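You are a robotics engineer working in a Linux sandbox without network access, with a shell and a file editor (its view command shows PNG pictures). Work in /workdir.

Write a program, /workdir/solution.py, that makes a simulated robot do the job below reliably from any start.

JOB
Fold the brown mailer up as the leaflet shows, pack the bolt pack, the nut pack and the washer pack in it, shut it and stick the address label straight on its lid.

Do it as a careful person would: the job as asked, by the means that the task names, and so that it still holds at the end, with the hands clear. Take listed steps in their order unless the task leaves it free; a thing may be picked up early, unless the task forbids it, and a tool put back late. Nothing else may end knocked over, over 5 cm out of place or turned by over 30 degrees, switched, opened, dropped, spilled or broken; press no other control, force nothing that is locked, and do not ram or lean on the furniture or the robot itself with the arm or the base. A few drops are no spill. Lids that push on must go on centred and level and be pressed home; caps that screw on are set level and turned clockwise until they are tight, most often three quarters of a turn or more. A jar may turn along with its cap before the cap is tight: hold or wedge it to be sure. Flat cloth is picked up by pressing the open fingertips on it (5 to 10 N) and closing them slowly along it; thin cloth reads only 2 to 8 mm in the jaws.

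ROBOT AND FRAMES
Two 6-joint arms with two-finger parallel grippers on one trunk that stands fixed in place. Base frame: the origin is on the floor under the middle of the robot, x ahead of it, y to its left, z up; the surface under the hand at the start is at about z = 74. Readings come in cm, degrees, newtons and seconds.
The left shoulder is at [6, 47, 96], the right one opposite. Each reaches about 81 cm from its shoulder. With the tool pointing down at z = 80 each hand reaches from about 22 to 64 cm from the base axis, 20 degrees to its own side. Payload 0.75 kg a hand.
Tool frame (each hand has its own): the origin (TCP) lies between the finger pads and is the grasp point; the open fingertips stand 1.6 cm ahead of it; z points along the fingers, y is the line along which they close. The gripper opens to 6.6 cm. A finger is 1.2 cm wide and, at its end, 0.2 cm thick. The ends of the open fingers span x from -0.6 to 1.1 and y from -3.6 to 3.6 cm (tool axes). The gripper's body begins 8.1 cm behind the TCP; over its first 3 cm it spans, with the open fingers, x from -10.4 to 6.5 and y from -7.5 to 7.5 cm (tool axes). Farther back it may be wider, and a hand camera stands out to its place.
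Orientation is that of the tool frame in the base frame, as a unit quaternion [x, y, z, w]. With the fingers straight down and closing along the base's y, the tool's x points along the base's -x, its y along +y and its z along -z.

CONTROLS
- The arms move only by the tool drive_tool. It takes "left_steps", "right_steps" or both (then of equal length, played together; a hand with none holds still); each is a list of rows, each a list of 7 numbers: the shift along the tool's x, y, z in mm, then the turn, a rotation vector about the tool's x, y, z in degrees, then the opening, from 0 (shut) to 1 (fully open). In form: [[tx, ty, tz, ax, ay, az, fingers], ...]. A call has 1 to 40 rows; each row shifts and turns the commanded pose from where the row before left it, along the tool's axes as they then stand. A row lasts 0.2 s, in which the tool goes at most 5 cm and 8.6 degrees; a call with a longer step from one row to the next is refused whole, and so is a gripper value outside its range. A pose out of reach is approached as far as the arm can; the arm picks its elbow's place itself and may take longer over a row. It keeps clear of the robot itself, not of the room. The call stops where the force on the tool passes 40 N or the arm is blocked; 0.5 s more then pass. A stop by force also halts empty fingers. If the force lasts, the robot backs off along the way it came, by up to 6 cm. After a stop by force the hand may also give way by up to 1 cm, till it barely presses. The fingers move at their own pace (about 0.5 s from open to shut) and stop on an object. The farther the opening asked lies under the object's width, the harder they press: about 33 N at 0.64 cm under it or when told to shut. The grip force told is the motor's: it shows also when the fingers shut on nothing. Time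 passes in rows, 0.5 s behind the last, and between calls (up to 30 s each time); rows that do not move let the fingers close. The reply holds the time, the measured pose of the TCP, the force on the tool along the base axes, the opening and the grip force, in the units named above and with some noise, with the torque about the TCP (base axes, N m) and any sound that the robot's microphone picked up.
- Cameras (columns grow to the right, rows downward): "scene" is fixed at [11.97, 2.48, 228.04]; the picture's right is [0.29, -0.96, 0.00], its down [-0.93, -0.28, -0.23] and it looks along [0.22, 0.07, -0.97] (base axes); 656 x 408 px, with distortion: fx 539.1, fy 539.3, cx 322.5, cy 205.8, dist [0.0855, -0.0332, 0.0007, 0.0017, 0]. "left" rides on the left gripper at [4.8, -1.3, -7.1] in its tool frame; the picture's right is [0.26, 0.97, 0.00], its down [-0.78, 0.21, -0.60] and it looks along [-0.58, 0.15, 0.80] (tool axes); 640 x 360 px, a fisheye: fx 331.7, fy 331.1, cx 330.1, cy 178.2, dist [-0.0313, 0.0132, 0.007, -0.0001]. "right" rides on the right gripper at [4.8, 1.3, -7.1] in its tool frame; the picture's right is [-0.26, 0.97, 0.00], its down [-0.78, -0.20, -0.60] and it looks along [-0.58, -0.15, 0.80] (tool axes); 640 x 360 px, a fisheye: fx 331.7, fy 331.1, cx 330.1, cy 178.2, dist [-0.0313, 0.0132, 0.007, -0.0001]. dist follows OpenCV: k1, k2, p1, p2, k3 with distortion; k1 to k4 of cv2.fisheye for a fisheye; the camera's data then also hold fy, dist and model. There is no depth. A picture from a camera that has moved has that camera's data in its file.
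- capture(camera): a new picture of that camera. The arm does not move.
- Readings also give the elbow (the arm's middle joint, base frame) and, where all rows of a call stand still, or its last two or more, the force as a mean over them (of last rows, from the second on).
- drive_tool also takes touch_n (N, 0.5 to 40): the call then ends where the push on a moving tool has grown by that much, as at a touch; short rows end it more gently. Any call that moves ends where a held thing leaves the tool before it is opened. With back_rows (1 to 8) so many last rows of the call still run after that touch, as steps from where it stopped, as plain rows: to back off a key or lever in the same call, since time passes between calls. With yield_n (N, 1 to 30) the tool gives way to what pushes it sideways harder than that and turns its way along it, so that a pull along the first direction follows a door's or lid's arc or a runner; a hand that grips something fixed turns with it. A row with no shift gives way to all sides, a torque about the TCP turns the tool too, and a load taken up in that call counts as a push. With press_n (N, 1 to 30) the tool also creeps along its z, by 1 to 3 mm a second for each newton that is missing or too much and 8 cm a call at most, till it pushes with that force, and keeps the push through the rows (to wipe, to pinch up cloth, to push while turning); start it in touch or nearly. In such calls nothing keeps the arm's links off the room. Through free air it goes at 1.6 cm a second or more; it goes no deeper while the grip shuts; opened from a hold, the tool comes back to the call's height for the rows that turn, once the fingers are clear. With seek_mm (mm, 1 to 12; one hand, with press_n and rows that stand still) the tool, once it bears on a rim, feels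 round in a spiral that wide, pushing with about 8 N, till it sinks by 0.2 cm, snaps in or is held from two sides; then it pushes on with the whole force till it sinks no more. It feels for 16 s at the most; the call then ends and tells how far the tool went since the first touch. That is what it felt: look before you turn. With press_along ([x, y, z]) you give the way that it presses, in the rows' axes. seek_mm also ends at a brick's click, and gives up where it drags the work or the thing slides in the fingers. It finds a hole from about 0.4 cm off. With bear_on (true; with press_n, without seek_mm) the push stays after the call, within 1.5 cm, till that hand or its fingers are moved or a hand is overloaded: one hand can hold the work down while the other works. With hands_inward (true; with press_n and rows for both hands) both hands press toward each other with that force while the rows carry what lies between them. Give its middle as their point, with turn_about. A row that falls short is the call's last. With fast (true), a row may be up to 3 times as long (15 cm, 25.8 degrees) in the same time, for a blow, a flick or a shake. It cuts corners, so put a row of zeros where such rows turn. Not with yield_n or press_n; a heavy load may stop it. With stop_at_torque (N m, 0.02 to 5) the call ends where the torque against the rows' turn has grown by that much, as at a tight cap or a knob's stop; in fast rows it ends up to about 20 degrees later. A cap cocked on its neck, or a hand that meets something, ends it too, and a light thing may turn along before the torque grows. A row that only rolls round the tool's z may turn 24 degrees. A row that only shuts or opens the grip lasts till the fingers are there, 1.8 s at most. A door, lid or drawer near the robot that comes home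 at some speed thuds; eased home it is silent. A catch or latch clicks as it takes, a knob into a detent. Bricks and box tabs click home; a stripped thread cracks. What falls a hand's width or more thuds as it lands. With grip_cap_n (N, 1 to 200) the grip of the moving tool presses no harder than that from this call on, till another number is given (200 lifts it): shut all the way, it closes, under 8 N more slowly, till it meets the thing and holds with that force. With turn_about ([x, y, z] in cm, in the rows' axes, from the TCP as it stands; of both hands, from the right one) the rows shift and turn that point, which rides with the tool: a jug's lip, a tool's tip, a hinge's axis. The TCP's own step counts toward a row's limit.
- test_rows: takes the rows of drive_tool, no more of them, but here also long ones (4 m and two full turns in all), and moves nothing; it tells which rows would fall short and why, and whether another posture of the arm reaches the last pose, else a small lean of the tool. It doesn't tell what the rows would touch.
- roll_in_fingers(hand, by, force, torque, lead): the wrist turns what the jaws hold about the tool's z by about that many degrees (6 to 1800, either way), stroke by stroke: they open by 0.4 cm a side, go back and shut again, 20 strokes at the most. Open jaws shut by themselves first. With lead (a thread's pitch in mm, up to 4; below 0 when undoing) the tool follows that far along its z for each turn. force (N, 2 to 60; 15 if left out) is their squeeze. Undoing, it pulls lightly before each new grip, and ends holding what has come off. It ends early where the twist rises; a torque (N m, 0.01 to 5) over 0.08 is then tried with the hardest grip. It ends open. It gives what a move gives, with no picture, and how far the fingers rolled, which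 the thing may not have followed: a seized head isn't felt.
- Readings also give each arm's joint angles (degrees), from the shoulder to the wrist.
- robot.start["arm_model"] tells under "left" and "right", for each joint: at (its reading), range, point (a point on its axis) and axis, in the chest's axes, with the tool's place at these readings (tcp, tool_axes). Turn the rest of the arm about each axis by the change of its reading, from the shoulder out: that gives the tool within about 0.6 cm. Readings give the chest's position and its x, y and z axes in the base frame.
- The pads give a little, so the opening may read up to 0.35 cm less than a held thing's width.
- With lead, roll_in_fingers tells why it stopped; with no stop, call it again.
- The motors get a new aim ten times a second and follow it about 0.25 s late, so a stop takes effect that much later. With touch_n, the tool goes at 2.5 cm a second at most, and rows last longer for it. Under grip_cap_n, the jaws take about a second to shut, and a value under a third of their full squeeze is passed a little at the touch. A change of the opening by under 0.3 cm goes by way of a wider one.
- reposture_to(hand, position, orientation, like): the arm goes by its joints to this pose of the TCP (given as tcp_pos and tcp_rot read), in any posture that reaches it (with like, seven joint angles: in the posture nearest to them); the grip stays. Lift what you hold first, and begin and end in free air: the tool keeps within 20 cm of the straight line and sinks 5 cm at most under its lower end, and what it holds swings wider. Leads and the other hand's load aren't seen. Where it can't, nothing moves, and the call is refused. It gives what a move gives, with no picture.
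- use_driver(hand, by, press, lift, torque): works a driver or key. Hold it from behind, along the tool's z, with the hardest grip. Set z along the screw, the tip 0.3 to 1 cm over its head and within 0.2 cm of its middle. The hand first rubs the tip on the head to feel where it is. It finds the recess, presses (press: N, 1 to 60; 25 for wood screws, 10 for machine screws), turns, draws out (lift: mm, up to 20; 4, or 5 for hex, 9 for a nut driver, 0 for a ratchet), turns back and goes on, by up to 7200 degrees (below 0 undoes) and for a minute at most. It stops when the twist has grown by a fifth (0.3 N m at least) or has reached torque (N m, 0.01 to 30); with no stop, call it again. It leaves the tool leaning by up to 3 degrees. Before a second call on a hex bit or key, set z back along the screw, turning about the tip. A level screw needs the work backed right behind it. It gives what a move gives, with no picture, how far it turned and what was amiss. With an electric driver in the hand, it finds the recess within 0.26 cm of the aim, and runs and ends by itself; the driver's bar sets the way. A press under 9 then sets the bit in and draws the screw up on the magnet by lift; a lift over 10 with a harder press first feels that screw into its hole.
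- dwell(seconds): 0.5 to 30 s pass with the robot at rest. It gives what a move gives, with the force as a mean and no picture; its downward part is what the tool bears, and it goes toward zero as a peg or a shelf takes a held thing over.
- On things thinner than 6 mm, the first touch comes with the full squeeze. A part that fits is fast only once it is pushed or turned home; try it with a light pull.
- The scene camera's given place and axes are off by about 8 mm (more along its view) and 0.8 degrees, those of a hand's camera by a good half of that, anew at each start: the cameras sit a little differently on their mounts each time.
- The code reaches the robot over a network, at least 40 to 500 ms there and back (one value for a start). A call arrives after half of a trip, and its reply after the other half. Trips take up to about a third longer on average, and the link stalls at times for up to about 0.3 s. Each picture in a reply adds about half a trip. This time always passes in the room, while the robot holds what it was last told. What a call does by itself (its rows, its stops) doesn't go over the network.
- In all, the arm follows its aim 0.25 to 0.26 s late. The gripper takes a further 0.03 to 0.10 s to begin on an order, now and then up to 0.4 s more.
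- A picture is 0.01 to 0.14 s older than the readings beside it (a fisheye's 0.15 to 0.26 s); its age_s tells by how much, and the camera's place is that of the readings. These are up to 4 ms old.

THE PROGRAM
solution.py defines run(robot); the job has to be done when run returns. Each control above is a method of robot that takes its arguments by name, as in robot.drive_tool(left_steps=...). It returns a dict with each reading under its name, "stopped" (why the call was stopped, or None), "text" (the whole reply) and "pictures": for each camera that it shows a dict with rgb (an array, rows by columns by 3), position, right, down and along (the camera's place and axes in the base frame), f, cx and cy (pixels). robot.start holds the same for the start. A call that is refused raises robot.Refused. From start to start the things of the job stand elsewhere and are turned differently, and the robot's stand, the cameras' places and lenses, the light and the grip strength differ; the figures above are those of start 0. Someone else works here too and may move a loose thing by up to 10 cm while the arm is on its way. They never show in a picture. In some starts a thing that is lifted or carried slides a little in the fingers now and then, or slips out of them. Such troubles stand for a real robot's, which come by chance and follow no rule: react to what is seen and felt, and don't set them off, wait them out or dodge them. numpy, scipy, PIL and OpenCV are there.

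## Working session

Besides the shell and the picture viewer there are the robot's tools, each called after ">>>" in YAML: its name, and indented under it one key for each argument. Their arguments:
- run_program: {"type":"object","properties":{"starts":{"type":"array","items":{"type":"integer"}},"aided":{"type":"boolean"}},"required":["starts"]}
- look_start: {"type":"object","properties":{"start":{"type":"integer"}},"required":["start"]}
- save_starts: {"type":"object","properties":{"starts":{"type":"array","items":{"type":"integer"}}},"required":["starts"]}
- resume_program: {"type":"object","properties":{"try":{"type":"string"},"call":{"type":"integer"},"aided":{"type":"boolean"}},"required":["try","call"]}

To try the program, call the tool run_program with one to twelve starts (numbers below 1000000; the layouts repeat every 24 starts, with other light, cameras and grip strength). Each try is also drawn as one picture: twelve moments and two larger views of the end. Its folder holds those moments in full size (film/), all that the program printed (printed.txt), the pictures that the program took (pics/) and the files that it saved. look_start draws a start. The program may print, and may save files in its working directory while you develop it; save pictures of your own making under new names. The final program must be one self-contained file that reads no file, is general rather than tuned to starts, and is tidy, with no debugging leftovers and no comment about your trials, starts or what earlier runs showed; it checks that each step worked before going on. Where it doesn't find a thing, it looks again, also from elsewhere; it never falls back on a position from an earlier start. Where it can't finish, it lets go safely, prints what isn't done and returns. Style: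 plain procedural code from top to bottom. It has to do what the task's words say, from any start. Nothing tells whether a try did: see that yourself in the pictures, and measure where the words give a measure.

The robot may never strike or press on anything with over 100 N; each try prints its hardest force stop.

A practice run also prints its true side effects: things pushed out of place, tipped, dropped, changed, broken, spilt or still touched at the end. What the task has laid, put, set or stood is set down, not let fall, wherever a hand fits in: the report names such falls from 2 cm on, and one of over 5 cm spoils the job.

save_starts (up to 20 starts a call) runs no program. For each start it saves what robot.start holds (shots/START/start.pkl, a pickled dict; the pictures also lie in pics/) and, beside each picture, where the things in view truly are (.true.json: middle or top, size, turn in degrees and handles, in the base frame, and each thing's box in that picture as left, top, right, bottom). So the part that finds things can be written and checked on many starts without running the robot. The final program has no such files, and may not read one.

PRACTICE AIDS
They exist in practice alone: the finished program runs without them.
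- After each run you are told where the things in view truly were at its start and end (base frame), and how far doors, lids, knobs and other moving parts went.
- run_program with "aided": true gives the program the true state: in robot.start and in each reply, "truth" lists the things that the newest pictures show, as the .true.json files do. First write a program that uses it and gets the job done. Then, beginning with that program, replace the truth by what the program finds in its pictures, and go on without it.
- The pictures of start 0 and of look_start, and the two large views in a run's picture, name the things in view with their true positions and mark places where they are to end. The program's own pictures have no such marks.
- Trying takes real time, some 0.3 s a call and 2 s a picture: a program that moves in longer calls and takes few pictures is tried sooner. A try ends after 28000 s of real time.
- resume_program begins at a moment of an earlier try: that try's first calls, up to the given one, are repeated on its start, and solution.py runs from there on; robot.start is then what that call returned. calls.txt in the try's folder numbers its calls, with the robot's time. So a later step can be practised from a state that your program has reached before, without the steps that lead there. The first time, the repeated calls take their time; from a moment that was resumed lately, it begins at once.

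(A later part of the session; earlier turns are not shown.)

```bash
cd /workdir; cat src/50_travel.py src/65_packs.py
```

```text
# ---------------------------------------------------------------- travel through free air

NO_PUSH = np.zeros(3)


def postures(hand, p, R):
    """All sets of joint angles, elbow up, that give this pose."""
    wrist = p - 20 * R[:, 2]
    out = wrist - arms[hand]['points'][0]
    q = np.array([SIGN[hand] * np.degrees(np.arctan2(out[1], out[0])), 20.0, 90.0, 0, 0, 0])
    for _ in range(8):
        points, axes, _, straight = chain(hand, q)
        J = np.cross(axes[:3], points[4] - points[:3]).T
        q[:3] += np.clip(np.degrees(np.linalg.solve(J.T @ J + np.eye(3), J.T @ (wrist - points[4]))), -25, 25)
    basis = frame(np.cross(axes[3], axes[4]), axes[4])
    turn = basis.T @ R @ straight.T @ basis
    roll, bend = np.degrees(np.arctan2(turn[1, 0], -turn[2, 0])), np.degrees(np.arccos(np.clip(turn[0, 0], -1, 1)))
    twist = np.degrees(np.arctan2(turn[0, 1], turn[0, 2])) * np.sign(axes[5] @ axes[3])
    found = [solve(hand, p, R, np.r_[q[:3], wrap(roll + flip), sign * bend, wrap(twist + flip)]) for flip, sign in ((0, 1), (180, -1))]
    return [q for q in found if q is not None]


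def home(hand):
    return np.array([25.0, -5, 95, 0, 85, 0]) + arms[hand]['offsets']


def swing_room(hand, first, last, gap):
    """The least room along a swing of the joints, less at its ends than is asked in its middle."""
    travel = np.abs(last - first) @ [1.0, 1.0, 0.9, 0.5, 0.5, 0.25]
    shares = np.linspace(0, 1, int(travel / 2.5) + 3)[1:-1]
    least = 99
    for k in shares[np.argsort(np.abs(shares - 0.5))]:
        least = min(least, room(hand, first + k * (last - first), gap)[0] + max(0.0, 1.7 - 0.15 * travel * min(k, 1 - k)))
        if least < 0:
            break
    return least


def way_to(hand, goal, gap):
    """Postures through which the arm swings to the goal with room to spare."""
    start = arms[hand]['aim']
    up, back = np.array([0, -16, 4, 0, 0, 0]), np.array([-18, -22, 14, 0, 0, 0])
    ways = [[], [(start + goal) / 2 + up], [start + up, goal + up], [start + back, goal + back], [start + up, goal + back],
            [start + back, goal + up], [start + 2 * up, goal + 2 * up], [start + up, home(hand), goal + up],
            [start + back, home(hand), goal + back]]
    dice = np.random.default_rng(0)
    ways += [[end + dice.normal(size=6) * [12, 8, 10, 12, 12, 12] + up for end in (start, goal)] for _ in range(25)]
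    for way in ways:
        if all(swing_room(hand, a, b, gap) > 2.0 for a, b in zip([start] + way, way + [goal])):
            return way + [goal]
    return None


def swing_to(hand, goal, gap=None):
    """Swing the arm to these joint angles, round whatever is in the way. Returns whether there was a way."""
    let_wall_go(hand)
    gap = arms[hand]['opening'] * FULL_GAP if gap is None else gap
    way = way_to(hand, goal, max(gap, arms[hand]['opening'] * FULL_GAP))
    if way is None:
        return False
    if abs(gap - arms[hand]['opening'] * FULL_GAP) > 0.01:
        play({hand: [(arms[hand]['aim'], gap / FULL_GAP, NO_PUSH)]})
    for q in way:
        reposture(hand, q)
    return True


def fit_postures(hand, poses):
    """The postures at the first pose from which the hand can follow the other poses, the best first."""
    rated = []
    for q in postures(hand, *poses[0][:2]):
        try:
            first = (q, (poses[0][2] or 0.0) / FULL_GAP, NO_PUSH)
            route = [first] + plan(hand, poses[1:], 15, 40, start=first)
        except Setback:
            continue
        if all(clear_of_obstacles(hand, step, opening * FULL_GAP) for step, opening, _ in route):
            bend = min(abs(step[4]) for step, _, _ in route)
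            rated.append((np.abs(q - arms[hand]['aim']).max() + 0.5 * abs(q[3]) + 10 * max(0, 20 - bend), q))
    return [q for _, q in sorted(rated, key=lambda pair: pair[0])]


def approach(hand, poses):
    """Travel to the first of these poses, in a posture from which the others can be reached."""
    for q in fit_postures(hand, poses):
        if swing_to(hand, q, poses[0][2]):
            return
    raise Setback('the %s hand finds no way to %s' % (hand, np.round(poses[0][0], 1)))


def go_home(hand):
    if not swing_to(hand, home(hand)):
        raise Setback('the %s arm finds no way back' % hand)


def share_in_sight(hand, local):
    """The share of these points, given in the tool's frame, that the hand's camera shows past the open fingers."""
    eye, axes = camera_on_tool(hand)
    rays = (local - eye) @ axes
    rays /= np.linalg.norm(rays, axis=1, keepdims=True)
    finger = FINGER_BALLS + [0, FULL_GAP / 2, 0, 0]
    balls = np.vstack([finger, finger * [1, -1, 1, 1]])
    past = np.linalg.norm(np.cross(rays[:, None], (balls[:, :3] - eye) @ axes), axis=2) > balls[:, 3] + 0.25
    return np.mean(past.all(axis=1) & (np.abs(rays[:, 1]) < 0.46) & (rays[:, 2] > 0.62))


def camera_on_tool(hand):
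    s = SIGN[hand]
    return np.array([4.8, 1.3 * s, -7.1]), frame([-0.58, -0.15 * s, 0.8], [-0.78, -0.2 * s, -0.6])


def look_from(hand, eye, points):
    """A picture of the points taken from this spot, or from one nearer to the arm's shoulder."""
    shoulder, target, (lens, mount) = arms[hand]['points'][0], points.mean(axis=0), camera_on_tool(hand)
    for nearer in (0, 6, 12):
        spot, choices = eye + nearer * unit((shoulder - eye) * [1, 1, 0]) + 0.4 * nearer * EZ, []
        for roll, dip in product(range(0, 360, 40), (0, 9)):
            R = frame(target - spot, EX + 0.1 * EY) @ spin(roll * EZ) @ spin(-dip * EX) @ mount.T
            hidden = 1 - share_in_sight(hand, (points - spot) @ R + lens)
            choices += [(np.abs(q - arms[hand]['aim']) @ [1, 1, 1, 0.7, 0.7, 0.5] + 0.3 * abs(q[3]) + 500 * hidden, q)
                        for q in postures(hand, spot - R @ lens, R)]
        for _, q in sorted(choices, key=lambda choice: choice[0]):
            if room(hand, q, FULL_GAP)[0] > 2.0 and clear_of_obstacles(hand, q, FULL_GAP) and swing_to(hand, q, FULL_GAP):
                return look(hand)
    raise Setback('the %s camera cannot get a view of %s' % (hand, np.round(target)))


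def look_down(hand, spot, height, radius):
    """A picture of what lies round a spot, taken from this high above it and a little nearer to the robot."""
    ring = np.array([spin(turn * EZ) @ [k * radius, 0, 0] for turn in range(0, 360, 30) for k in (0.4, 1)])
    return look_from(hand, spot + height * (EZ - 0.15 * EX), spot + ring)


def in_base(point):
    """A point of the mailer's frame in the base frame."""
    axes, origin = mailer_pose()
    return origin + axes @ np.asarray(point, float)


def at(R, point, where, gap=None, push=NO_PUSH, place=None):
    """The pose in which a point of the tool lies at `where`; the axes, place and push are in the mailer's frame."""
    turn, origin = mailer_pose(place)
    return origin + turn @ (np.asarray(where, float) - R @ point), turn @ R, gap, turn @ np.asarray(push, float)


def where_is(hand, point):
    """Where a point of the tool is, in the mailer's frame."""
    (p, R), (turn, origin) = tool_pose(hand), mailer_pose()
    return (p + R @ point - origin) @ turn


def fingertip(y=0.0):
    return np.array([TIP_X, y, TIP])


def backed(pose, by, gap=None):
    """The pose drawn back along the fingers."""
    return pose[0] - by * pose[1][:, 2], pose[1], pose[2] if gap is None else gap, NO_PUSH


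def raised(pose, by, gap=None):
    return pose[0] + by * EZ, pose[1], pose[2] if gap is None else gap, NO_PUSH


def pointing(hand, azimuth, elevation, roll):
    """Tool axes in the mailer's frame. The hand comes in from its own side, `azimuth` round toward the front and
    `elevation` above the table. At roll 0 its camera is on top; at roll 90 it is on the side of the lid."""
    z = -np.array([SIGN[hand] * cosd(azimuth) * cosd(elevation), -sind(azimuth) * cosd(elevation), sind(elevation)])
    level = np.array([-sind(azimuth) * SIGN[hand], -cosd(azimuth), 0]) * SIGN[hand]
    return frame(z, -level) @ spin(SIGN[hand] * roll * EZ)


def lowest_tip(R, gap):
    """The corner of the fingertips that touches the table first."""
    corners = np.array([(x, s * (gap / 2 + 0.1), TIP) for x in (-0.28, 0.72) for s in (-1, 1)])
    heights = corners @ R[2]
    return corners[heights < heights.min() + 0.08].mean(axis=0)


# ---------------------------------------------------------------- the packs

PACKS = {'bolt pack': (7.6, 3.8, 2.0), 'nut pack': (4.8, 4.4, 1.8), 'washer pack': (5.8, 3.2, 1.8)}
BERTHS = {'bolt pack': (-2.9, 0.5, CARD), 'nut pack': (2.9, 0.5, CARD), 'washer pack': (-2.7, 0.5, CARD + 2.0)}
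PARKING = [(46, 42), (56, 42), (37, 43), (51, 34.5), (41, 49.5), (52, 49.5)]
PACK_LEAN = 22
STICKERS = {'bolt pack': (6.6, 2.4), 'nut pack': (4.1, 2.65), 'washer pack': (5.0, 2.0)}
COLOURS = {'bolt pack': ((0.24, 0.45, 0.31), 0.07), 'nut pack': ((0.52, 0.32, 0.16), 0.13), 'washer pack': ((0.19, 0.3, 0.51), 0.15)}


def spot_pack(picture, name, lift=0.0):
    """The place (x, y, yaw) at which the picture shows a pack that is this high above the table, or None."""
    colour, leeway = COLOURS[name]
    quality, place = find_sheet(picture, np.eye(3), (world['table'] + lift + PACKS[name][2]) * EZ, STICKERS[name],
                                lambda seen: np.linalg.norm(seen / (seen.sum() + 1) - colour) < leeway)
    return place if quality > 0.5 else None


def find_packs(names):
    """Look for these packs: from where the left hand is, from above their last places, and then all over the table."""
    spots = [world['packs'][name][:2] for name in names if name in world['packs']] + [(45, 24), (33, 33), (57, 33), (33, 10), (57, 10), (45, -12)]
    missing = list(names)
    for spot in [None] + spots:
        try:
            picture = look_down('left', np.r_[spot, world['table']], 36, 15) if spot is not None else look('left')
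        except Setback:
            continue
        tag('packs')
        found = {name: spot_pack(picture, name) for name in missing}
        world['packs'].update({name: place for name, place in found.items() if place is not None})
        compare_packs(found)
        missing = [name for name, place in found.items() if place is None]
        if not missing:
            return
    raise Setback('the %s was not found' % missing[0])


def check_pack_place(name):
    """A last look from just above the pack."""
    last, place = world['packs'][name], spot_pack(look('left'), name)
    tag('pack close')
    compare_packs({name: place})
    if place is None:
        find_packs([name])
    else:
        world['packs'][name] = place
    miss = world['packs'][name] - last
    if np.hypot(*miss[:2]) > 0.4 or abs(wrap(miss[2], 180)) > 6:
        say('MOVED', name, last, world['packs'][name])
        raise Moved()
    return place is not None


def pack_grip(name, place, lean, lift=0.0, gap=0.0):
    """The pose in which the jaws hold a pack across its width, leaning back from the way (x, y, yaw) that it points."""
    along = np.array([cosd(place[2]), sind(place[2]), 0])
    R = frame(sind(lean) * along - cosd(lean) * EZ, np.cross(along, EZ))
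    return np.r_[place[:2], world['table'] + PACKS[name][2] - 1.05 + lift] - R @ fingertip(), R, gap, NO_PUSH


def pack_way(name, lean, stops, askew=0):
    """Poses that take a pack from where it lies through the stops (x, y, yaw, lift), or None if the arm cannot.

    Jaws that come down askew turn the pack as they shut."""
    for turn in sorted((askew, askew + 180), key=lambda turn: abs(wrap(world['packs'][name][2] + turn - stops[0][2]))):
        place = world['packs'][name] + [0, 0, turn]
        grip = pack_grip(name, place, lean, 0, FULL_GAP)
        poses = [backed(grip, 5), grip, pack_grip(name, place, lean, 2.8)] + [pack_grip(name, stop, lean, stop[3]) for stop in stops]
        poses.append(backed(raised(poses[-1], 3, FULL_GAP - 1), 7))
        for q in fit_postures('left', poses):
            route = plan('left', poses[1:-3], 20, 60, start=(q, 1.0, NO_PUSH))
            if all(room('left', step, PACKS[name][1], False)[0] > 0.3 for step, _, _ in route):
                return poses
    return None


def approach_pack(name, poses):
    approach('left', poses)
    if not check_pack_place(name):
        approach('left', poses)


def carry_pack(name, poses):
    for pose in poses:
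        if finger_gap('left') < 1.2:
            raise Setback('the %s is not in the fingers' % name)
        move('left', [pose], 11)


def pick_pack(name, poses):
    """Grip a pack and take it through the poses, short of setting it down."""
    hand = 'left'
    approach_pack(name, poses)
    move(hand, [raised(poses[1], 1.8)], 7)
    settle(hand, 0.25)
    move(hand, [poses[1]] + [(*poses[1][:2], 0.0, NO_PUSH)] * 4, 4)
    note('gripped', hand)
    arms[hand]['way_back'] = [raised(poses[1], 7, 0.0), raised(poses[1], 0, 0.0)]
    carry_pack(name, poses[2:-3])


def lay_pack(name, above, down):
    hand = 'left'
    carry_pack(name, [above])
    settle(hand, 0.15)
    note('over', hand)
    move(hand, [down], 3)
    note('down', hand)
    arms[hand]['way_back'] = None
    free = (*down[:2], PACKS[name][1] + 0.7, NO_PUSH)
    move(hand, [free] * 4 + [raised(free, 1.6), raised(free, 2.6, free[2] + 0.6), backed(raised(down, 3, FULL_GAP - 1), 7)], 7)


def drag_pack(name):
    """Draw a pack that cannot be gripped where it lies toward the parking places: from behind if there is room, else by its top."""
    hand, (x, y, yaw) = 'left', world['packs'][name]
    middle = np.array([x, y, world['table']])
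    out, way = unit((middle - arms[hand]['points'][0]) * [1, 1, 0]), unit([42 - x, 38 - y, 0])
    extent = np.abs(spin(-yaw * EZ) @ way) @ PACKS[name] / 2
    behind, top = (middle - (extent + 1.7) * way + 0.8 * EZ, NO_PUSH), (middle + (PACKS[name][2] - 0.2) * EZ, -11 * EZ)
    slants = [-EZ, -0.3 * way - EZ, -0.55 * way - EZ, 0.55 * out - EZ, 0.8 * out - EZ, 1.1 * out - EZ, -0.3 * EX - EZ, -0.6 * EX - EZ]
    for (spot, push), z, side in product((behind, top), slants, (1, -1)):
        R = frame(z, side * np.cross(EZ, z - 0.01 * way))
        on = (spot - R @ lowest_tip(R, 1.5), R, 1.5, push)
        off = (on[0] + 11 * way, *on[1:])
        poses = [raised(on, 6), raised(on, 2.4 if spot is behind[0] else 1.0), on, off, raised(off, 2.4), raised(off, 6)]
        if fit_postures(hand, poses):
            break
    approach_pack(name, poses)
    move(hand, poses[1:2], 8)
    settle(hand, 0.2)
    move(hand, poses[2:4], 4)
    note('dragged', hand)
    move(hand, poses[4:], 6)


def park_pack(name):
    """Lay a pack aside, pointing ahead."""
    others = [place[:2] for other, place in world['packs'].items() if other != name]
    spots = [spot for spot in PARKING if all(np.any(np.abs(place - spot) > [8.0, 6.5]) for place in others)]
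    for askew, spot, lean, heading in product((0, -18, 18), spots[:2], (0, 22, -22, 40, -40), (25, 205)):
        poses = pack_way(name, lean, [(*spot, heading, 2.8), (*spot, heading, 0)], askew)
        if poses:
            pick_pack(name, poses)
            return lay_pack(name, *poses[-3:-1])
    return drag_pack(name)


def over_mailer(spot, lift):
    """A stop (x, y, yaw, lift) for a pack over a spot of the mailer's frame."""
    return (*in_base((*spot[:2], 0))[:2], world['place'][2] + 90, lift)


def put_in_mailer(name):
    """Carry a pack over the wall and set it down in its berth, while the right hand watches the mailer."""
    berth, beside = BERTHS[name], (-17, -0.5)
    stops = [(beside, 2.8), (beside, 6.8), (berth, 6.8), (berth, berth[2] + 2.3), (berth, berth[2])]
    poses = pack_way(name, PACK_LEAN, [over_mailer(*stop) for stop in stops])
    if not poses:
        return park_pack(name)
    pick_pack(name, poses)
    watch_mailer('right')
    picture = look('left')
    tag('pack held')
    say('   in hand', name, spot_pack(picture, name, 6.8), over_mailer(berth, 6.8))
    high, above, down = (pack_grip(name, over_mailer(*stop), PACK_LEAN, stop[1]) for stop in stops[2:])
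    carry_pack(name, [high])
    lay_pack(name, above, down)


def is_packed(name):
    """Whether the pack is seen lying in the tray; if not, it is looked for on the table."""
    for eye in (None, (-6, -5, 24), (3, -6, 25)):
        picture = look_from('left', in_base(eye), mailer_points(['floor'])) if eye else look('left')
        tag('packed')
        for lift in dict.fromkeys((BERTHS[name][2], CARD)):
            place = spot_pack(picture, name, lift)
            if place is not None:
                compare_packs({name: place})
                if np.all(np.abs((place[:2] - world['place'][:2]) @ mailer_pose()[0][:2, :2]) < [7.5, 4.5]):
                    return True
    find_packs([name])
    return False
```

```bash
cd /workdir; cat src/90_job.py src/75_label.py
```

```text
# ---------------------------------------------------------------- the job, step by step

def draw_back(hand, gap):
    """Take the fingers away from what they are near, by whichever way works."""
    if room(hand, joints(hand), gap)[0] < 3:
        for away in (raised(backed(here(hand, gap), 4), 3), raised(here(hand, gap), 5), backed(here(hand, gap), 4)):
            with suppress(Setback):
                return move(hand, [here(hand, gap), here(hand, gap), away], 6, grip_cap_n=200)


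def put_back(hand):
    """Lay what the hand carries down where it was taken."""
    above, down = arms[hand]['way_back']
    approach(hand, [above, down])
    arms[hand]['way_back'] = None
    move(hand, [down], 4)
    free = raised(down, 0, min(FULL_GAP, finger_gap(hand) + 1.5))
    move(hand, [free] * 4 + [backed(free, 3), raised(backed(free, 3), 4)], 7)


def withdraw():
    """After a setback: a hand keeps a wall or the label and puts a pack back; otherwise it opens a little and draws back."""
    if finger_gap('left') < 1.2:
        arms['left']['way_back'] = None
    for hand in HANDS:
        if not holds(hand):
            arms[hand]['held'] = None
            draw_back(hand, 0.0 if arms[hand]['way_back'] else min(FULL_GAP, finger_gap(hand) + 1.2))
    if arms['left']['way_back']:
        with suppress(Setback):
            put_back('left')


def retire(hand):
    """Take an arm out of the way."""
    for _ in range(3):
        try:
            return go_home(hand)
        except Setback:
            withdraw()


def repeat(what, step, check, tries=3):
    """Do a step until the check, which looks at the outcome, finds it done."""
    spare = 4
    while tries:
        try:
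            step()
        except Moved:
            if spare:
                spare -= 1
                continue
        except Setback as setback:
            print('%s: %s' % (what, setback))
            say('SETBACK', what, setback)
            withdraw()
        tries -= 1
        try:
            if check():
                note('DONE ' + what)
                mark(what)
                return
            say('NOT DONE', what)
        except Setback as setback:
            say('SETBACK in check', what, setback)
            withdraw()
    raise GiveUp('could not ' + what)


def slide_mailer(hand):
    """Slide the mailer to its work place by the standing wall that this hand holds."""
    turn_wall(hand, 89)
    carry(hand, world['bench'])
    turn_wall(hand, 89, 10)


def fold(what, hand, grip, steps, goals, tries=3):
    """Have the other hand hold the mailer by this grip, if one is named, and do the steps till the creases are within their goals."""
    def step():
        if grip:
            hold(OTHER[hand], grip)
            if strayed(world['place'], world['bench']) > 2.5:
                slide_mailer(OTHER[hand])
                inspect(hand)
        for action, *details in steps:
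            action(hand, *details)

    def check():
        inspect(OTHER[hand] if holds(hand) else hand, goals)
        return within(goals, world['angles'])

    repeat(what, step, check, tries)


def survey():
    """Find the blank, calibrate the arms and their cameras on it, and find the other things."""
    for hand in HANDS:
        go_home(hand)
    scene = look('scene')
    foot, label = leaflet_foot([scene]), spot_label(scene)
    if foot:
        mark_leaflet(foot)
    if label is not None:
        mark_label(label)
    world['place'] = find_blank(scene)
    pictures = []
    for hand in HANDS:
        views = [look(hand) for q in calibration_views(hand, in_base((0, 4, 0))) if swing_to(hand, q, FULL_GAP)]
        pictures += views or [look(hand)]
        go_home(hand)
    world['place'], shares = calibrate(pictures, world['place'])
    say('shares', shares, [picture['camera'][0] for picture in pictures], [arms[hand]['offsets'] for hand in HANDS])
    world['calibrated'] = all(sum(share > 0.75 for share, picture in zip(shares, pictures) if picture['camera'] == hand) >= 3 for hand in HANDS)
    world['table edge'] = min(29.0, outline_at(world['place'])[:, 0].min())
    calibrated()
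    foot = leaflet_foot(pictures, foot) or foot
    say('leaflet', foot)
    if foot is None:
        raise Setback('the leaflet was not found')
    mark_leaflet(foot)
    find_label()
    go_home('right')
    find_packs(PACKS)


def clear_table():
    """Lay the packs aside and slide the blank to its place."""
    def parked(name):
        find_packs([name])
        return world['packs'][name][1] > 34

    for name in sorted(PACKS, key=lambda name: -world['packs'][name][1]):
        if world['packs'][name][1] < 39:
            repeat('lay the %s aside' % name, lambda: park_pack(name), lambda: parked(name), 4)

    def in_place():
        inspect('left')
        miss = world['place'] - first_place()
        return np.hypot(*miss[:2]) < 1.0 and abs(wrap(miss[2])) < 3.5

    say('first place', first_place())
    repeat('slide the blank to its place', lambda: slide_blank(first_place()), in_place, 7)
    retire('left')


def raise_front(hand):
    if world['angles']['front'] < 55:
        grip_low_front(hand)
    else:
        hold(hand, 'front')
    seat_wall(hand)
    overfold(hand)


def raise_back(hand):
    if world['angles']['back'] < 35:
        if not holds(OTHER[hand]):
            hold(OTHER[hand], 'front')
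        grip_back_wall(hand)
    else:
        hold(hand, 'back')
    seat_wall(hand)
    world['bench'] = tray_place('right')
    carry(hand, world['bench'])
    overfold(hand)
    turn_wall(hand, 89, 10)


def bring(hand, grip, place):
    """Make this the mailer's work place and take it there."""
    def step():
        hold(hand, grip)
        slide_mailer(hand)

    def check():
        inspect(OTHER[hand])
        return strayed(world['place'], place) < 2.5

    world['bench'] = place
    repeat('move the mailer', step, check)


def fold_tray():
    fold('lift the front wall', 'right', None, [(pinch_front_up, 42)], {'front': (22, 180)}, 4)
    fold('raise the front wall', 'right', None, [(raise_front,)], {'front': (62, 110)})
    fold('raise the back wall', 'left', None, [(raise_back,)], {'back': (62, 110)})
    fold('square the front wall', 'right', 'back', [(flatten_front,)], {'front': (80, 105)})
    for hand, grip in (('right', 'back'), ('left', 'front')):
        if hand == 'left':
            bring('right', grip, tray_place(hand))
        for wall in ('back', 'front'):
            ear = '%s %s ear' % (hand, wall)
            fold('turn the %s in' % ear, hand, grip, [(fold_ear, wall, 145 if wall == 'back' else 142)], {ear: (72, 115)})
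        square = [(flatten_front, 93)] if grip == 'back' else []
        fold('raise the %s wall' % hand, hand, grip, square + [(raise_side,)], {hand + ' outer': (38, 95)})
        fold('roll the %s wall in' % hand, hand, grip, [(roll_side,)], {hand + ' outer': (70, 105), hand + ' top': (70, 120), hand + ' inner': (70, 120)})
        world['locked'].append(hand)


def pack_mailer():
    def step(name):
        post_watcher('right', (27, -6, 27))
        put_in_mailer(name)

    bring('right', 'front', lid_place())
    for name in PACKS:
        repeat('pack the ' + name, lambda: step(name), lambda: is_packed(name), 5)
    retire('left')


def shut_mailer():
    fold('bend the flap', 'left', 'high', [(roll_flap,)], {'flap': (50, 100)})
    for hand in HANDS:
        fold('bend the %s wing' % hand, hand, 'high', [(turn_wing,)], {hand + ' wing': (48, 120)})
        fold('turn the %s wing in' % hand, hand, 'high', [(pinch_wing,)], {hand + ' wing': (88, 120)})
    fold('shut the lid', 'right', None, [(shut_lid,)], {'lid': (86, 110)}, 4)


def label_mailer():
    repeat('take the label', fetch_label, label_is_held)
    repeat('stick the label straight on the lid', stick_label, label_is_on, 2)


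def find_things():
    world.update(angles=dict.fromkeys(CREASES, 0.0), seen=dict.fromkeys(CREASES, 0.0), calibrated=False)
    repeat('find the things', survey, lambda: world['calibrated'], 4)


def job(robot):
    stages = [('find the things', find_things), ('clear the table', clear_table), ('fold the tray', fold_tray), ('pack the packs', pack_mailer),
              ('shut the mailer', shut_mailer), ('stick the label on', label_mailer)]
    set_up_arms(robot)
    try:
        while stages:
            stages[0][1]()
            stages.pop(0)
        print('The mailer is folded, packed, shut and labelled.')
    except Exception as trouble:
        print('Stopped (%s). Not done: %s.' % (trouble, ', '.join(what for what, _ in stages)))
        say('FAILED', repr(trouble), '' if isinstance(trouble, GiveUp) else traceback.format_exc())
    for hand in HANDS:
        with suppress(Setback, robot.Refused):
            if arms[hand]['way_back']:
                put_back(hand)
        with suppress(Setback, robot.Refused):
            retire(hand)


# ---------------------------------------------------------------- the label

LABEL = (5.6, 7.6)
LABEL_GRIP = 0.9                # how far from its edge the fingertips hold the label
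LABEL_DROOP = 4.5               # by which the label hangs from the fingers
FEEDER_TOP = 7.5
LID_TOP = 5.35
LID_MIDDLE = 0.15


def label_axes(pitch, turn=0.0):
    """Tool axes for jaws that hold the label's near end, the upper finger on its print, in the frame of the label or the mailer."""
    return spin(-pitch * EX) @ spin(-turn * EZ) @ frame(EY, -EZ)


def spot_label(picture):
    """Where the picture shows the label on its dark feeder, its free end toward the robot, or None."""
    height = world['table'] + FEEDER_TOP
    quality, place = find_sheet(picture, np.eye(3), height * EZ, LABEL, lambda colour: colour.sum() < 450)
    return np.r_[place[:2], wrap(place[2] + 90, 180) - 90, height] if quality > 0.6 else None


def find_label():
    """Look down on the label from where it was last seen, else over the right part of the table."""
    last = [world['label'][:2]] if 'label' in world else []
    for spot in last + [(44, -36), (32, -38), (56, -38), (44, -52), (44, -20)]:
        try:
            label = spot_label(look_down('right', np.r_[spot, world['table'] + FEEDER_TOP], 25, 6))
        except Setback:
            continue
        tag('label')
        compare_label(label)
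        if label is not None:
            return mark_label(label)
    raise Setback('the label was not found')


def label_in_fingers(picture):
    """How the picture shows the label shifted (across, ahead) and turned in the right hand's fingers, or None."""
    p, R = tool_pose('right')
    axes = R @ label_axes(-LABEL_DROOP).T
    quality, place = find_sheet(picture, axes, p + R @ fingertip() + (LABEL[1] / 2 - LABEL_GRIP) * axes[:, 1], LABEL)
    return np.r_[place[:2], wrap(place[2], 180)] if quality > 0.5 and np.hypot(*place[:2]) < 3.5 else None


def take_label():
    """Pinch the end of the label that overhangs the feeder and peel the label off."""
    hand, (x, y, yaw, z) = 'right', world['label']
    axes = spin(yaw * EZ)

    def pose(pitch, ahead, up, gap):
        R = axes @ label_axes(pitch)
        return np.array([x, y, z]) + axes @ [0, LABEL_GRIP - LABEL[1] / 2 + ahead, up] - R @ fingertip(), R, gap, NO_PUSH

    for pitch in (25, 30, 35, 42, 50, 60, 66):
        poses = [pose(pitch, -2.0, 1.5, 2.6), pose(pitch, -1.6, 0.1, 2.6), pose(pitch, 0, 0.1, 2.6), pose(pitch, 0, 0.3, 0.0), pose(pitch, 0.7, 3.0, 0.0),
                 pose(pitch, 0.7, 10, 0.0)]
        if fit_postures(hand, poses):
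            break
    say('pitch', pitch)
    approach(hand, poses)
    move(hand, poses[1:2], 5)
    settle(hand, 0.1)
    move(hand, poses[2:3], 3)
    settle(hand, 0.1)
    world['slip'], arms[hand]['way_back'] = np.zeros(3), [poses[5], poses[3]]
    move(hand, poses[3:4] * 5 + poses[4:5], 3)
    move(hand, poses[5:], 7)
    note('label up', hand)


def label_over_lid(height, lift=0.0, gap=0.0):
    """The pose in which the label's far edge is at its place on the lid and the fingertips are this high above the lid."""
    across, ahead, turn = world['slip']
    X, near, _ = spin(-turn * EZ) @ [-across, LABEL_GRIP - LABEL[1] / 2 - ahead, 0]
    Y = LID_MIDDLE + LABEL[1] / 2 - np.sqrt((LABEL[1] / 2 - near) ** 2 - height ** 2)
    return at(label_axes(30, turn), fingertip(), (X, Y, LID_TOP + height + lift), gap)


def label_descent():
    return [label_over_lid(height) for height in np.linspace((LABEL[1] - LABEL_GRIP) * sind(30), 0.4, 7)]


def fetch_label():
    """Take the label from its feeder and hold it over the lid, where the left hand's camera sees both."""
    hand = 'right'
    if not arms[hand]['way_back']:
        find_label()
        take_label()
    post_watcher('left', (-14, 3, 27))
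    watch_mailer('left')
    down = label_descent()
    approach(hand, [raised(down[0], 5), *down])
    move(hand, [raised(down[0], 1.8)], 5)
    settle(hand, 0.08)


def label_is_held():
    """Whether the label is seen in the fingers over the lid; how it sits in them is noted."""
    if np.linalg.norm(tool_pose('right')[0] - label_descent()[0][0]) > 4:
        return False
    for eye in (None, (-20, 5, 24)):
        if eye:
            post_watcher('left', eye)
        slip = label_in_fingers(watch_mailer('left'))
        say('   slip', slip)
        if slip is not None:
            world['slip'] = slip
            return True
    arms['right']['way_back'] = None
    return False


def lay_label():
    """Set the label's far edge on the lid and lay the rest down after it."""
    hand, down = 'right', label_descent()
    move(hand, [raised(down[0], 1.5)], 5)
    settle(hand, 0.08)
    arms[hand]['way_back'] = None
    move(hand, down, 2.5)
    note('laid', hand)


def smooth_label():
    """Press the label's far part on, draw the other hand's finger out from under its near end and press that on too."""
    hand, holder = 'left', 'right'
    R = pointing(hand, -10, 55, 180)

    def dab(X, Y):
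        above, on = (at(R, lowest_tip(R, 0.0), (X, Y, LID_TOP + height), 0.0, -force * EZ) for height, force in ((0.7, 0), (-0.2, 5)))
        return [above, on, on, on, above]

    approach(hand, [raised(dab(0, 3.2)[0], 4), *dab(0, 3.2), *dab(0, 0)])
    move(hand, dab(0, 3.2)[:1], 6)
    settle(hand, 0.2)
    move(hand, dab(0, 3.2) + dab(0, 1.7) + dab(0, 0.2)[:-1], 4)
    if arms[holder]['opening'] == 0:
        free = label_over_lid(0.9, 0, 1.2)
        move(holder, [free] * 3 + [shifted(free, -3 * EY), shifted(free, -3 * EY + 6 * EZ)], 3.5)
    note('out', hand, holder)
    go_home(holder)
    spots = [(0, -1.5), (0, -3.0), (-2, -3.0), (-2, 0), (-2, 3.2), (2, 3.2), (2, 0), (2, -3.0)]
    move(hand, dab(0, 0.2)[-1:] + [pose for spot in spots for pose in dab(*spot)], 5)
    let_go(hand)


def stick_label():
    if arms['right']['way_back']:
        lay_label()
    smooth_label()


def label_is_on():
    """Whether the label is seen lying straight on the lid, within its edges."""
    for eye in ((-12, -3, 27), (-18, 2, 24)):
        post_watcher('left', eye)
        picture = watch_mailer('left')
        quality, place = find_sheet(picture, mailer_pose()[0], in_base((0, LID_MIDDLE, LID_TOP)), LABEL)
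        say('   label on lid', quality, place)
        if quality > 0.7:
            return abs(wrap(place[2], 180)) < 6 and np.all(np.abs(place[:2]) < [4.0, 1.4])
    return False
```

```bash
cd /workdir; sed -n '1,24p;140,195p' runs/070_start3/out.txt | cut -c1-200; echo; grep -n -i -E "label|refus|setback" runs/070_start19/out.txt | cut -c1-260 | head -40
```

```text
blank [ 28.5  -1.5 276. ] 982.6600952148438
shares [0.81 0.97 0.95 0.97 0.9  0.6  0.99 0.93 0.94 0.  ] ['l', 'l', 'l', 'l', 'l', 'r', 'r', 'r', 'r', 'r'] [array([-0.69, -0.04, -0.3 ,  1.37, -0.64,  2.99]), array([-1.26, -0.43, -0.21,  4.93, -1.
frame [0.78 0.25 0.21]
leaflet (array([59.08,  2.29, 74.  ]), np.float64(-9.0))
   label [  30.77  -34.74 -116.11   81.5 ]
   packs 44 [('b', [53.7, 32.1, 33.5], [-0.1, -0.1, -0.7]), ('n', [50.0, 16.7, 27.3], [-0.0, -0.2, 0.1]), ('w', [39.6, 14.2, 138.1], [-0.0, -0.3, -0.1])]
44 t56 DONE find the things  | ([29.3, 0.1, 74.1], -87.0, 0) lbe=0 lwt=-0 liw=0 rbe=0 row=-0 rwt=-0 riw=0
CHECK find_the_things call 44 t 56.1
   packs 47 [('b', [53.4, 31.9, 34.0], [-0.4, -0.2, -0.3])]
49 t65 gripped l lag[-0.1  0.   0. ] F[ 2 -1  4] g3.72 | ([29.3, 0.1, 74.1], -87.0, 0) l=-0 tf=-0 lbe=0 llw=0 low=-0 lwt=-0 liw=0
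51 t68 over l lag[-0.  -0.  -0.1] F[ 8 -2 -5] g3.72 | ([29.3, 0.1, 74.1], -87.0, 0) llw=0 liw=0
52 t69 down l lag[-0.1  0.  -0. ] F[1 0 5] g3.72 | ([29.3, 0.1, 74.1], -87.0, 0) llw=0 liw=0
   packs 55 [('b', [45.7, 41.9, 25.0], [-0.5, -0.2, -0.2])]
55 t75 DONE lay the bolt pack aside  | ([29.3, 0.1, 74.1], -87.0, 0) liw=0
CHECK lay_the_bolt_pack_aside call 55 t 74.7
   packs 59 [('n', [49.6, 16.7, 26.9], [-0.3, -0.2, -0.3])]
62 t85 gripped l lag[-0.1  0.  -0.1] F[ 0 -1  4] g4.31 | ([29.3, 0.1, 74.1], -87.0, 0) bw=-0 l=-0 tf=-0 lbe=0 llw=0 low=-0 lwt=-0 liw=0 rlw=0
65 t90 over l lag[-0.   0.1 -0. ] F[-4 -1 -4] g4.31 | ([29.3, 0.1, 74.1], -87.0, 0) lbe=0 llw=0 riw=0
66 t92 down l lag[0.  0.1 0. ] F[-3  0  4] g4.31 | ([29.3, 0.1, 74.1], -87.0, 0) lbe=0 llw=0 riw=0
   packs 69 [('n', [55.8, 42.0, 24.0], [-0.4, -0.1, -0.2])]
69 t97 DONE lay the nut pack aside  | ([29.3, 0.1, 74.1], -87.0, 0) llw=0
CHECK lay_the_nut_pack_aside call 69 t 97.0
   packs 73 [('w', [39.6, 14.3, 138.4], [0.0, -0.1, 0.2])]
76 t108 gripped l lag[ 0.  -0.  -0.1] F[1 0 6] g3.12 | ([29.3, 0.1, 74.1], -87.0, 0) fw=0 bw=-0 l=-0 tf=-0 lfe=-0 lbe=0 llw=0 low=-0 lwt=-0 liw=0
   inspect 343 [ 43.6   1.2 -91.2] q0.95 err[-0.1 -0.1 -0.3] {}
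343 t613 DONE move the mailer  | ([43.0, 1.0, 74.1], -91.0, 0) fw=89 bw=89 l=1 lfe=89 liw=98 rfe=89 rbe=89 row=90 rwt=95 riw=84
CHECK move_the_mailer call 343 t 613.0
   packs 351 [('b', [45.7, 42.0, 25.1], [-0.5, -0.2, -0.1])]
354 t630 gripped l lag[0.3 0.  0.1] F[-6  1  4] g3.72 | ([42.1, 0.3, 74.1], -88.0, 0) tf=0 rfe=89 rlw=-0 row=89 rwt=94 riw=85
   watch 360 [ 42.8  -2.9 -92.7] q0.55 err[-0.  -0.6  0.1] {}
   in hand bolt pack [ 43.99   4.12 178.26] (np.float64(43.41547648094866), np.float64(-0.04359336657178625), np.float64(-2.7259364039078946), 6.8)
366 t645 over l lag[ 0.  -0.  -0.1] F[ 0  0 -2] g3.72 | ([42.2, -2.6, 74.1], -94.0, 0) fw=89 bw=89 l=0 lfe=89 lbe=89 llw=0 low=90 lwt=81 liw=98 riw=85
367 t647 down l lag[-0.1  0.  -0.1] F[-4  9  3] g3.72 | ([42.2, -2.6, 74.1], -94.0, 0) fw=89 bw=89 l=0 lfe=89 lbe=89 low=90 lwt=81 liw=98 rfe=89 riw=85
   packs 370 [('b', [43.3, 0.1, 177.0], [-0.2, 0.0, -0.2])]
370 t652 DONE pack the bolt pack  | ([42.2, -2.6, 74.1], -94.0, 0) fw=89 bw=89 l=0 tf=0 lfe=89 lbe=89 llw=0 low=90 lwt=81 liw=98
CHECK pack_the_bolt_pack call 370 t 651.8
   packs 379 [('n', [55.7, 42.0, 23.9], [-0.4, -0.2, -0.3])]
381 t666 gripped l lag[-0.   0.1  0.1] F[1 0 5] g4.31 | ([42.2, -2.6, 74.1], -94.0, 0) tf=0 rfe=89 rbe=89 rlw=-0 row=89 rwt=94 riw=85
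384 t669 over l lag[0.  0.  0.1] F[-10   1   1] g4.31 | ([42.2, -2.6, 74.1], -94.0, 0) tf=0 rfe=89 rbe=89 rlw=-0 row=89 rwt=94 riw=85
385 t671 down l lag[0.1 0.  0.2] F[2 0 2] g4.31 | ([42.2, -2.6, 74.1], -94.0, 0) tf=0 rfe=89 rbe=89 rlw=-0 row=89 rwt=94 riw=85
   packs 388 [('n', [56.2, 42.1, 24.8], [-0.4, -0.1, 0.6])]
   packs 399 [('n', None, '')]
   packs 403 [('n', [56.3, 42.1, 25.0], [-0.3, -0.1, 0.8])]
NOT DONE pack the nut pack
   packs 409 [('n', [56.1, 42.0, 24.9], [-0.5, -0.1, 0.7])]
412 t706 gripped l lag[ 0.   0.  -0.1] F[-3  0  5] g4.31 | ([42.2, -2.6, 74.1], -94.0, 0) tf=0 rfe=89 rbe=89 rlw=-0 row=89 rwt=94 riw=85
416 t710 over l lag[ 0.  -0.   0.1] F[13 -1 -6] g4.31 | ([42.2, -2.6, 74.1], -94.0, 0) tf=0 rfe=89 rbe=89 rlw=-0 row=89 rwt=94 riw=85
417 t711 down l lag[ 0.1 -0.   0.3] F[2 0 3] g4.31 | ([42.2, -2.6, 74.1], -94.0, 0) tf=0 rfe=89 rbe=89 rlw=-0 row=89 rwt=94 riw=85
   packs 420 [('n', [56.0, 41.9, 25.1], [-0.4, -0.1, -0.1])]
   packs 431 [('n', None, '')]
   packs 435 [('n', [56.2, 41.9, 25.5], [-0.2, -0.1, 0.3])]
NOT DONE pack the nut pack
   packs 441 [('n', [55.9, 41.8, 25.1], [-0.5, -0.2, -0.1])]
443 t745 gripped l lag[-0.  -0.1  0.1] F[-4  0  4] g4.31 | ([42.2, -2.6, 74.1], -94.0, 0) tf=0 rfe=89 rbe=89 rlw=-0 row=89 rwt=94 riw=85
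447 t749 over l lag[-0.  -0.   0.1] F[-3  0 -5] g4.31 | ([42.2, -2.6, 74.1], -94.0, 0) tf=0 rfe=89 rbe=89 rlw=-0 row=89 rwt=94 riw=85
448 t751 down l lag[0.1 0.  0.3] F[ 2 -1  2] g4.31 | ([42.2, -2.6, 74.1], -94.0, 0) tf=0 rfe=89 rbe=89 rlw=-0 row=89 rwt=94 riw=85
   packs 451 [('n', [55.9, 42.0, 25.0], [-0.4, -0.1, -0.3])]
   packs 462 [('n', None, '')]
   packs 466 [('n', [56.0, 42.1, 24.8], [-0.3, -0.1, -0.4])]
NOT DONE pack the nut pack
   packs 472 [('n', [55.8, 41.9, 25.0], [-0.5, -0.2, -0.2])]
474 t784 gripped l lag[-0.1 -0.   0.1] F[ 2 -1  2] g4.31 | ([42.2, -2.6, 74.1], -94.0, 0) tf=0 rfe=89 rbe=89 rlw=-0 row=89 rwt=94 riw=85
476 t786 over l lag[0.1 0.  0. ] F[12 -2 -6] g4.31 | ([42.2, -2.6, 74.1], -94.0, 0) tf=0 rfe=89 rbe=89 rlw=-0 row=89 rwt=94 riw=85
477 t788 down l lag[-0.2  0.1  0.1] F[-2  0  3] g4.31 | ([42.2, -2.6, 74.1], -94.0, 0) tf=0 rfe=89 rbe=89 rlw=-0 row=89 rwt=94 riw=85
   packs 480 [('n', [55.8, 42.1, 25.4], [-0.4, -0.1, 0.2])]
   packs 491 [('n', None, '')]
   packs 495 [('n', [55.9, 42.1, 25.2], [-0.3, -0.1, -0.0])]
NOT DONE pack the nut pack
   packs 501 [('n', [55.7, 42.0, 25.3], [-0.5, -0.1, 0.1])]
503 t822 gripped l lag[-0.  -0.1  0.1] F[-5  1  2] g4.31 | ([42.2, -2.6, 74.1], -94.0, 0) tf=0 rfe=89 rbe=89 rlw=-0 row=89 rwt=94 riw=85
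507 t826 over l lag[ 0.  -0.1  0.1] F[ 6 -2 -6] g4.31 | ([42.2, -2.6, 74.1], -94.0, 0) tf=0 rfe=89 rbe=89 rlw=-0 row=89 rwt=94 riw=85
508 t828 down l lag[ 0.1 -0.1  0.3] F[1 0 1] g4.31 | ([42.2, -2.6, 74.1], -94.0, 0) tf=0 rfe=89 rbe=89 rlw=-0 row=89 rwt=94 riw=85
   packs 511 [('n', [56.0, 41.9, 25.1], [-0.3, -0.2, -0.1])]
   packs 522 [('n', None, '')]
   packs 526 [('n', [56.2, 41.9, 25.2], [-0.2, -0.2, -0.0])]
NOT DONE pack the nut pack
FAILED GiveUp('could not pack the nut pack') 
END cpu 40

5:   label [ 38.64 -40.15 -98.11  81.51]
40:SETBACK slide the blank to its place stopped in row 23 (left hand): the force on the tool passed its limit at 40 N (the readings are from after the stop); the commanded pose is now the measured one
41:SETBACK in check slide the blank to its place the left camera cannot get a view of [44. -5. 74.]
198:   label [ 38.67 -40.19 -98.12  81.51]
200:528 t943 label up r lag[-0.1  0.1 -0.1] F[-1  1 -6] g0.01 | ([43.4, 2.5, 74.1], -90.0, 0) fw=85 l=92 tf=87 lfe=89 lbe=89 llw=97 low=90 lwt=82 liw=97
202:refused right [  86.73   36.15   78.66  106.8   -43.19 -139.35] [  70.58   45.9    72.01  110.57  -60.68 -162.87]
203:refused right [  78.65   41.02   75.33  108.68  -51.93 -151.11] [  70.58   45.9    72.01  110.57  -60.68 -162.87]
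204:refused right [  74.62   43.46   73.67  109.63  -56.31 -156.99] [  70.58   45.9    72.01  110.57  -60.68 -162.87]
205:refused right [  72.6    44.68   72.84  110.1   -58.49 -159.93] [  70.58   45.9    72.01  110.57  -60.68 -162.87]
212:SETBACK take the label it found no way there; nothing moved
213:NOT DONE take the label
214:refused left [  45.05   14.14   87.67  -11.53   51.01 -113.36] [  44.64   20.63   90.97  -13.81   41.1  -110.46]
215:refused left [  44.84   17.38   89.32  -12.67   46.05 -111.91] [  44.64   20.63   90.97  -13.81   41.1  -110.46]
216:refused left [  44.74   19.     90.15  -13.24   43.57 -111.18] [  44.64   20.63   90.97  -13.81   41.1  -110.46]
217:refused left [  44.69   19.82   90.56  -13.52   42.33 -110.82] [  44.64   20.63   90.97  -13.81   41.1  -110.46]
218:SETBACK take the label it found no way there; nothing moved
219:NOT DONE take the label
221:refused right [  76.22   37.86   75.18  113.29  -63.19 -163.3 ] [  70.59   45.7    72.4   110.43  -60.5  -162.72]
222:refused right [  73.4    41.78   73.79  111.86  -61.85 -163.01] [  70.59   45.7    72.4   110.43  -60.5  -162.72]
223:refused right [  73.4    41.78   73.79  111.86  -61.85 -163.01] [  72.     43.74   73.09  111.14  -61.17 -162.86]
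224:refused right [  73.4    41.78   73.79  111.86  -61.85 -163.01] [  72.7    42.76   73.44  111.5   -61.51 -162.94]
231:SETBACK take the label it found no way there; nothing moved
232:NOT DONE take the label
233:FAILED GiveUp('could not take the label') 
```

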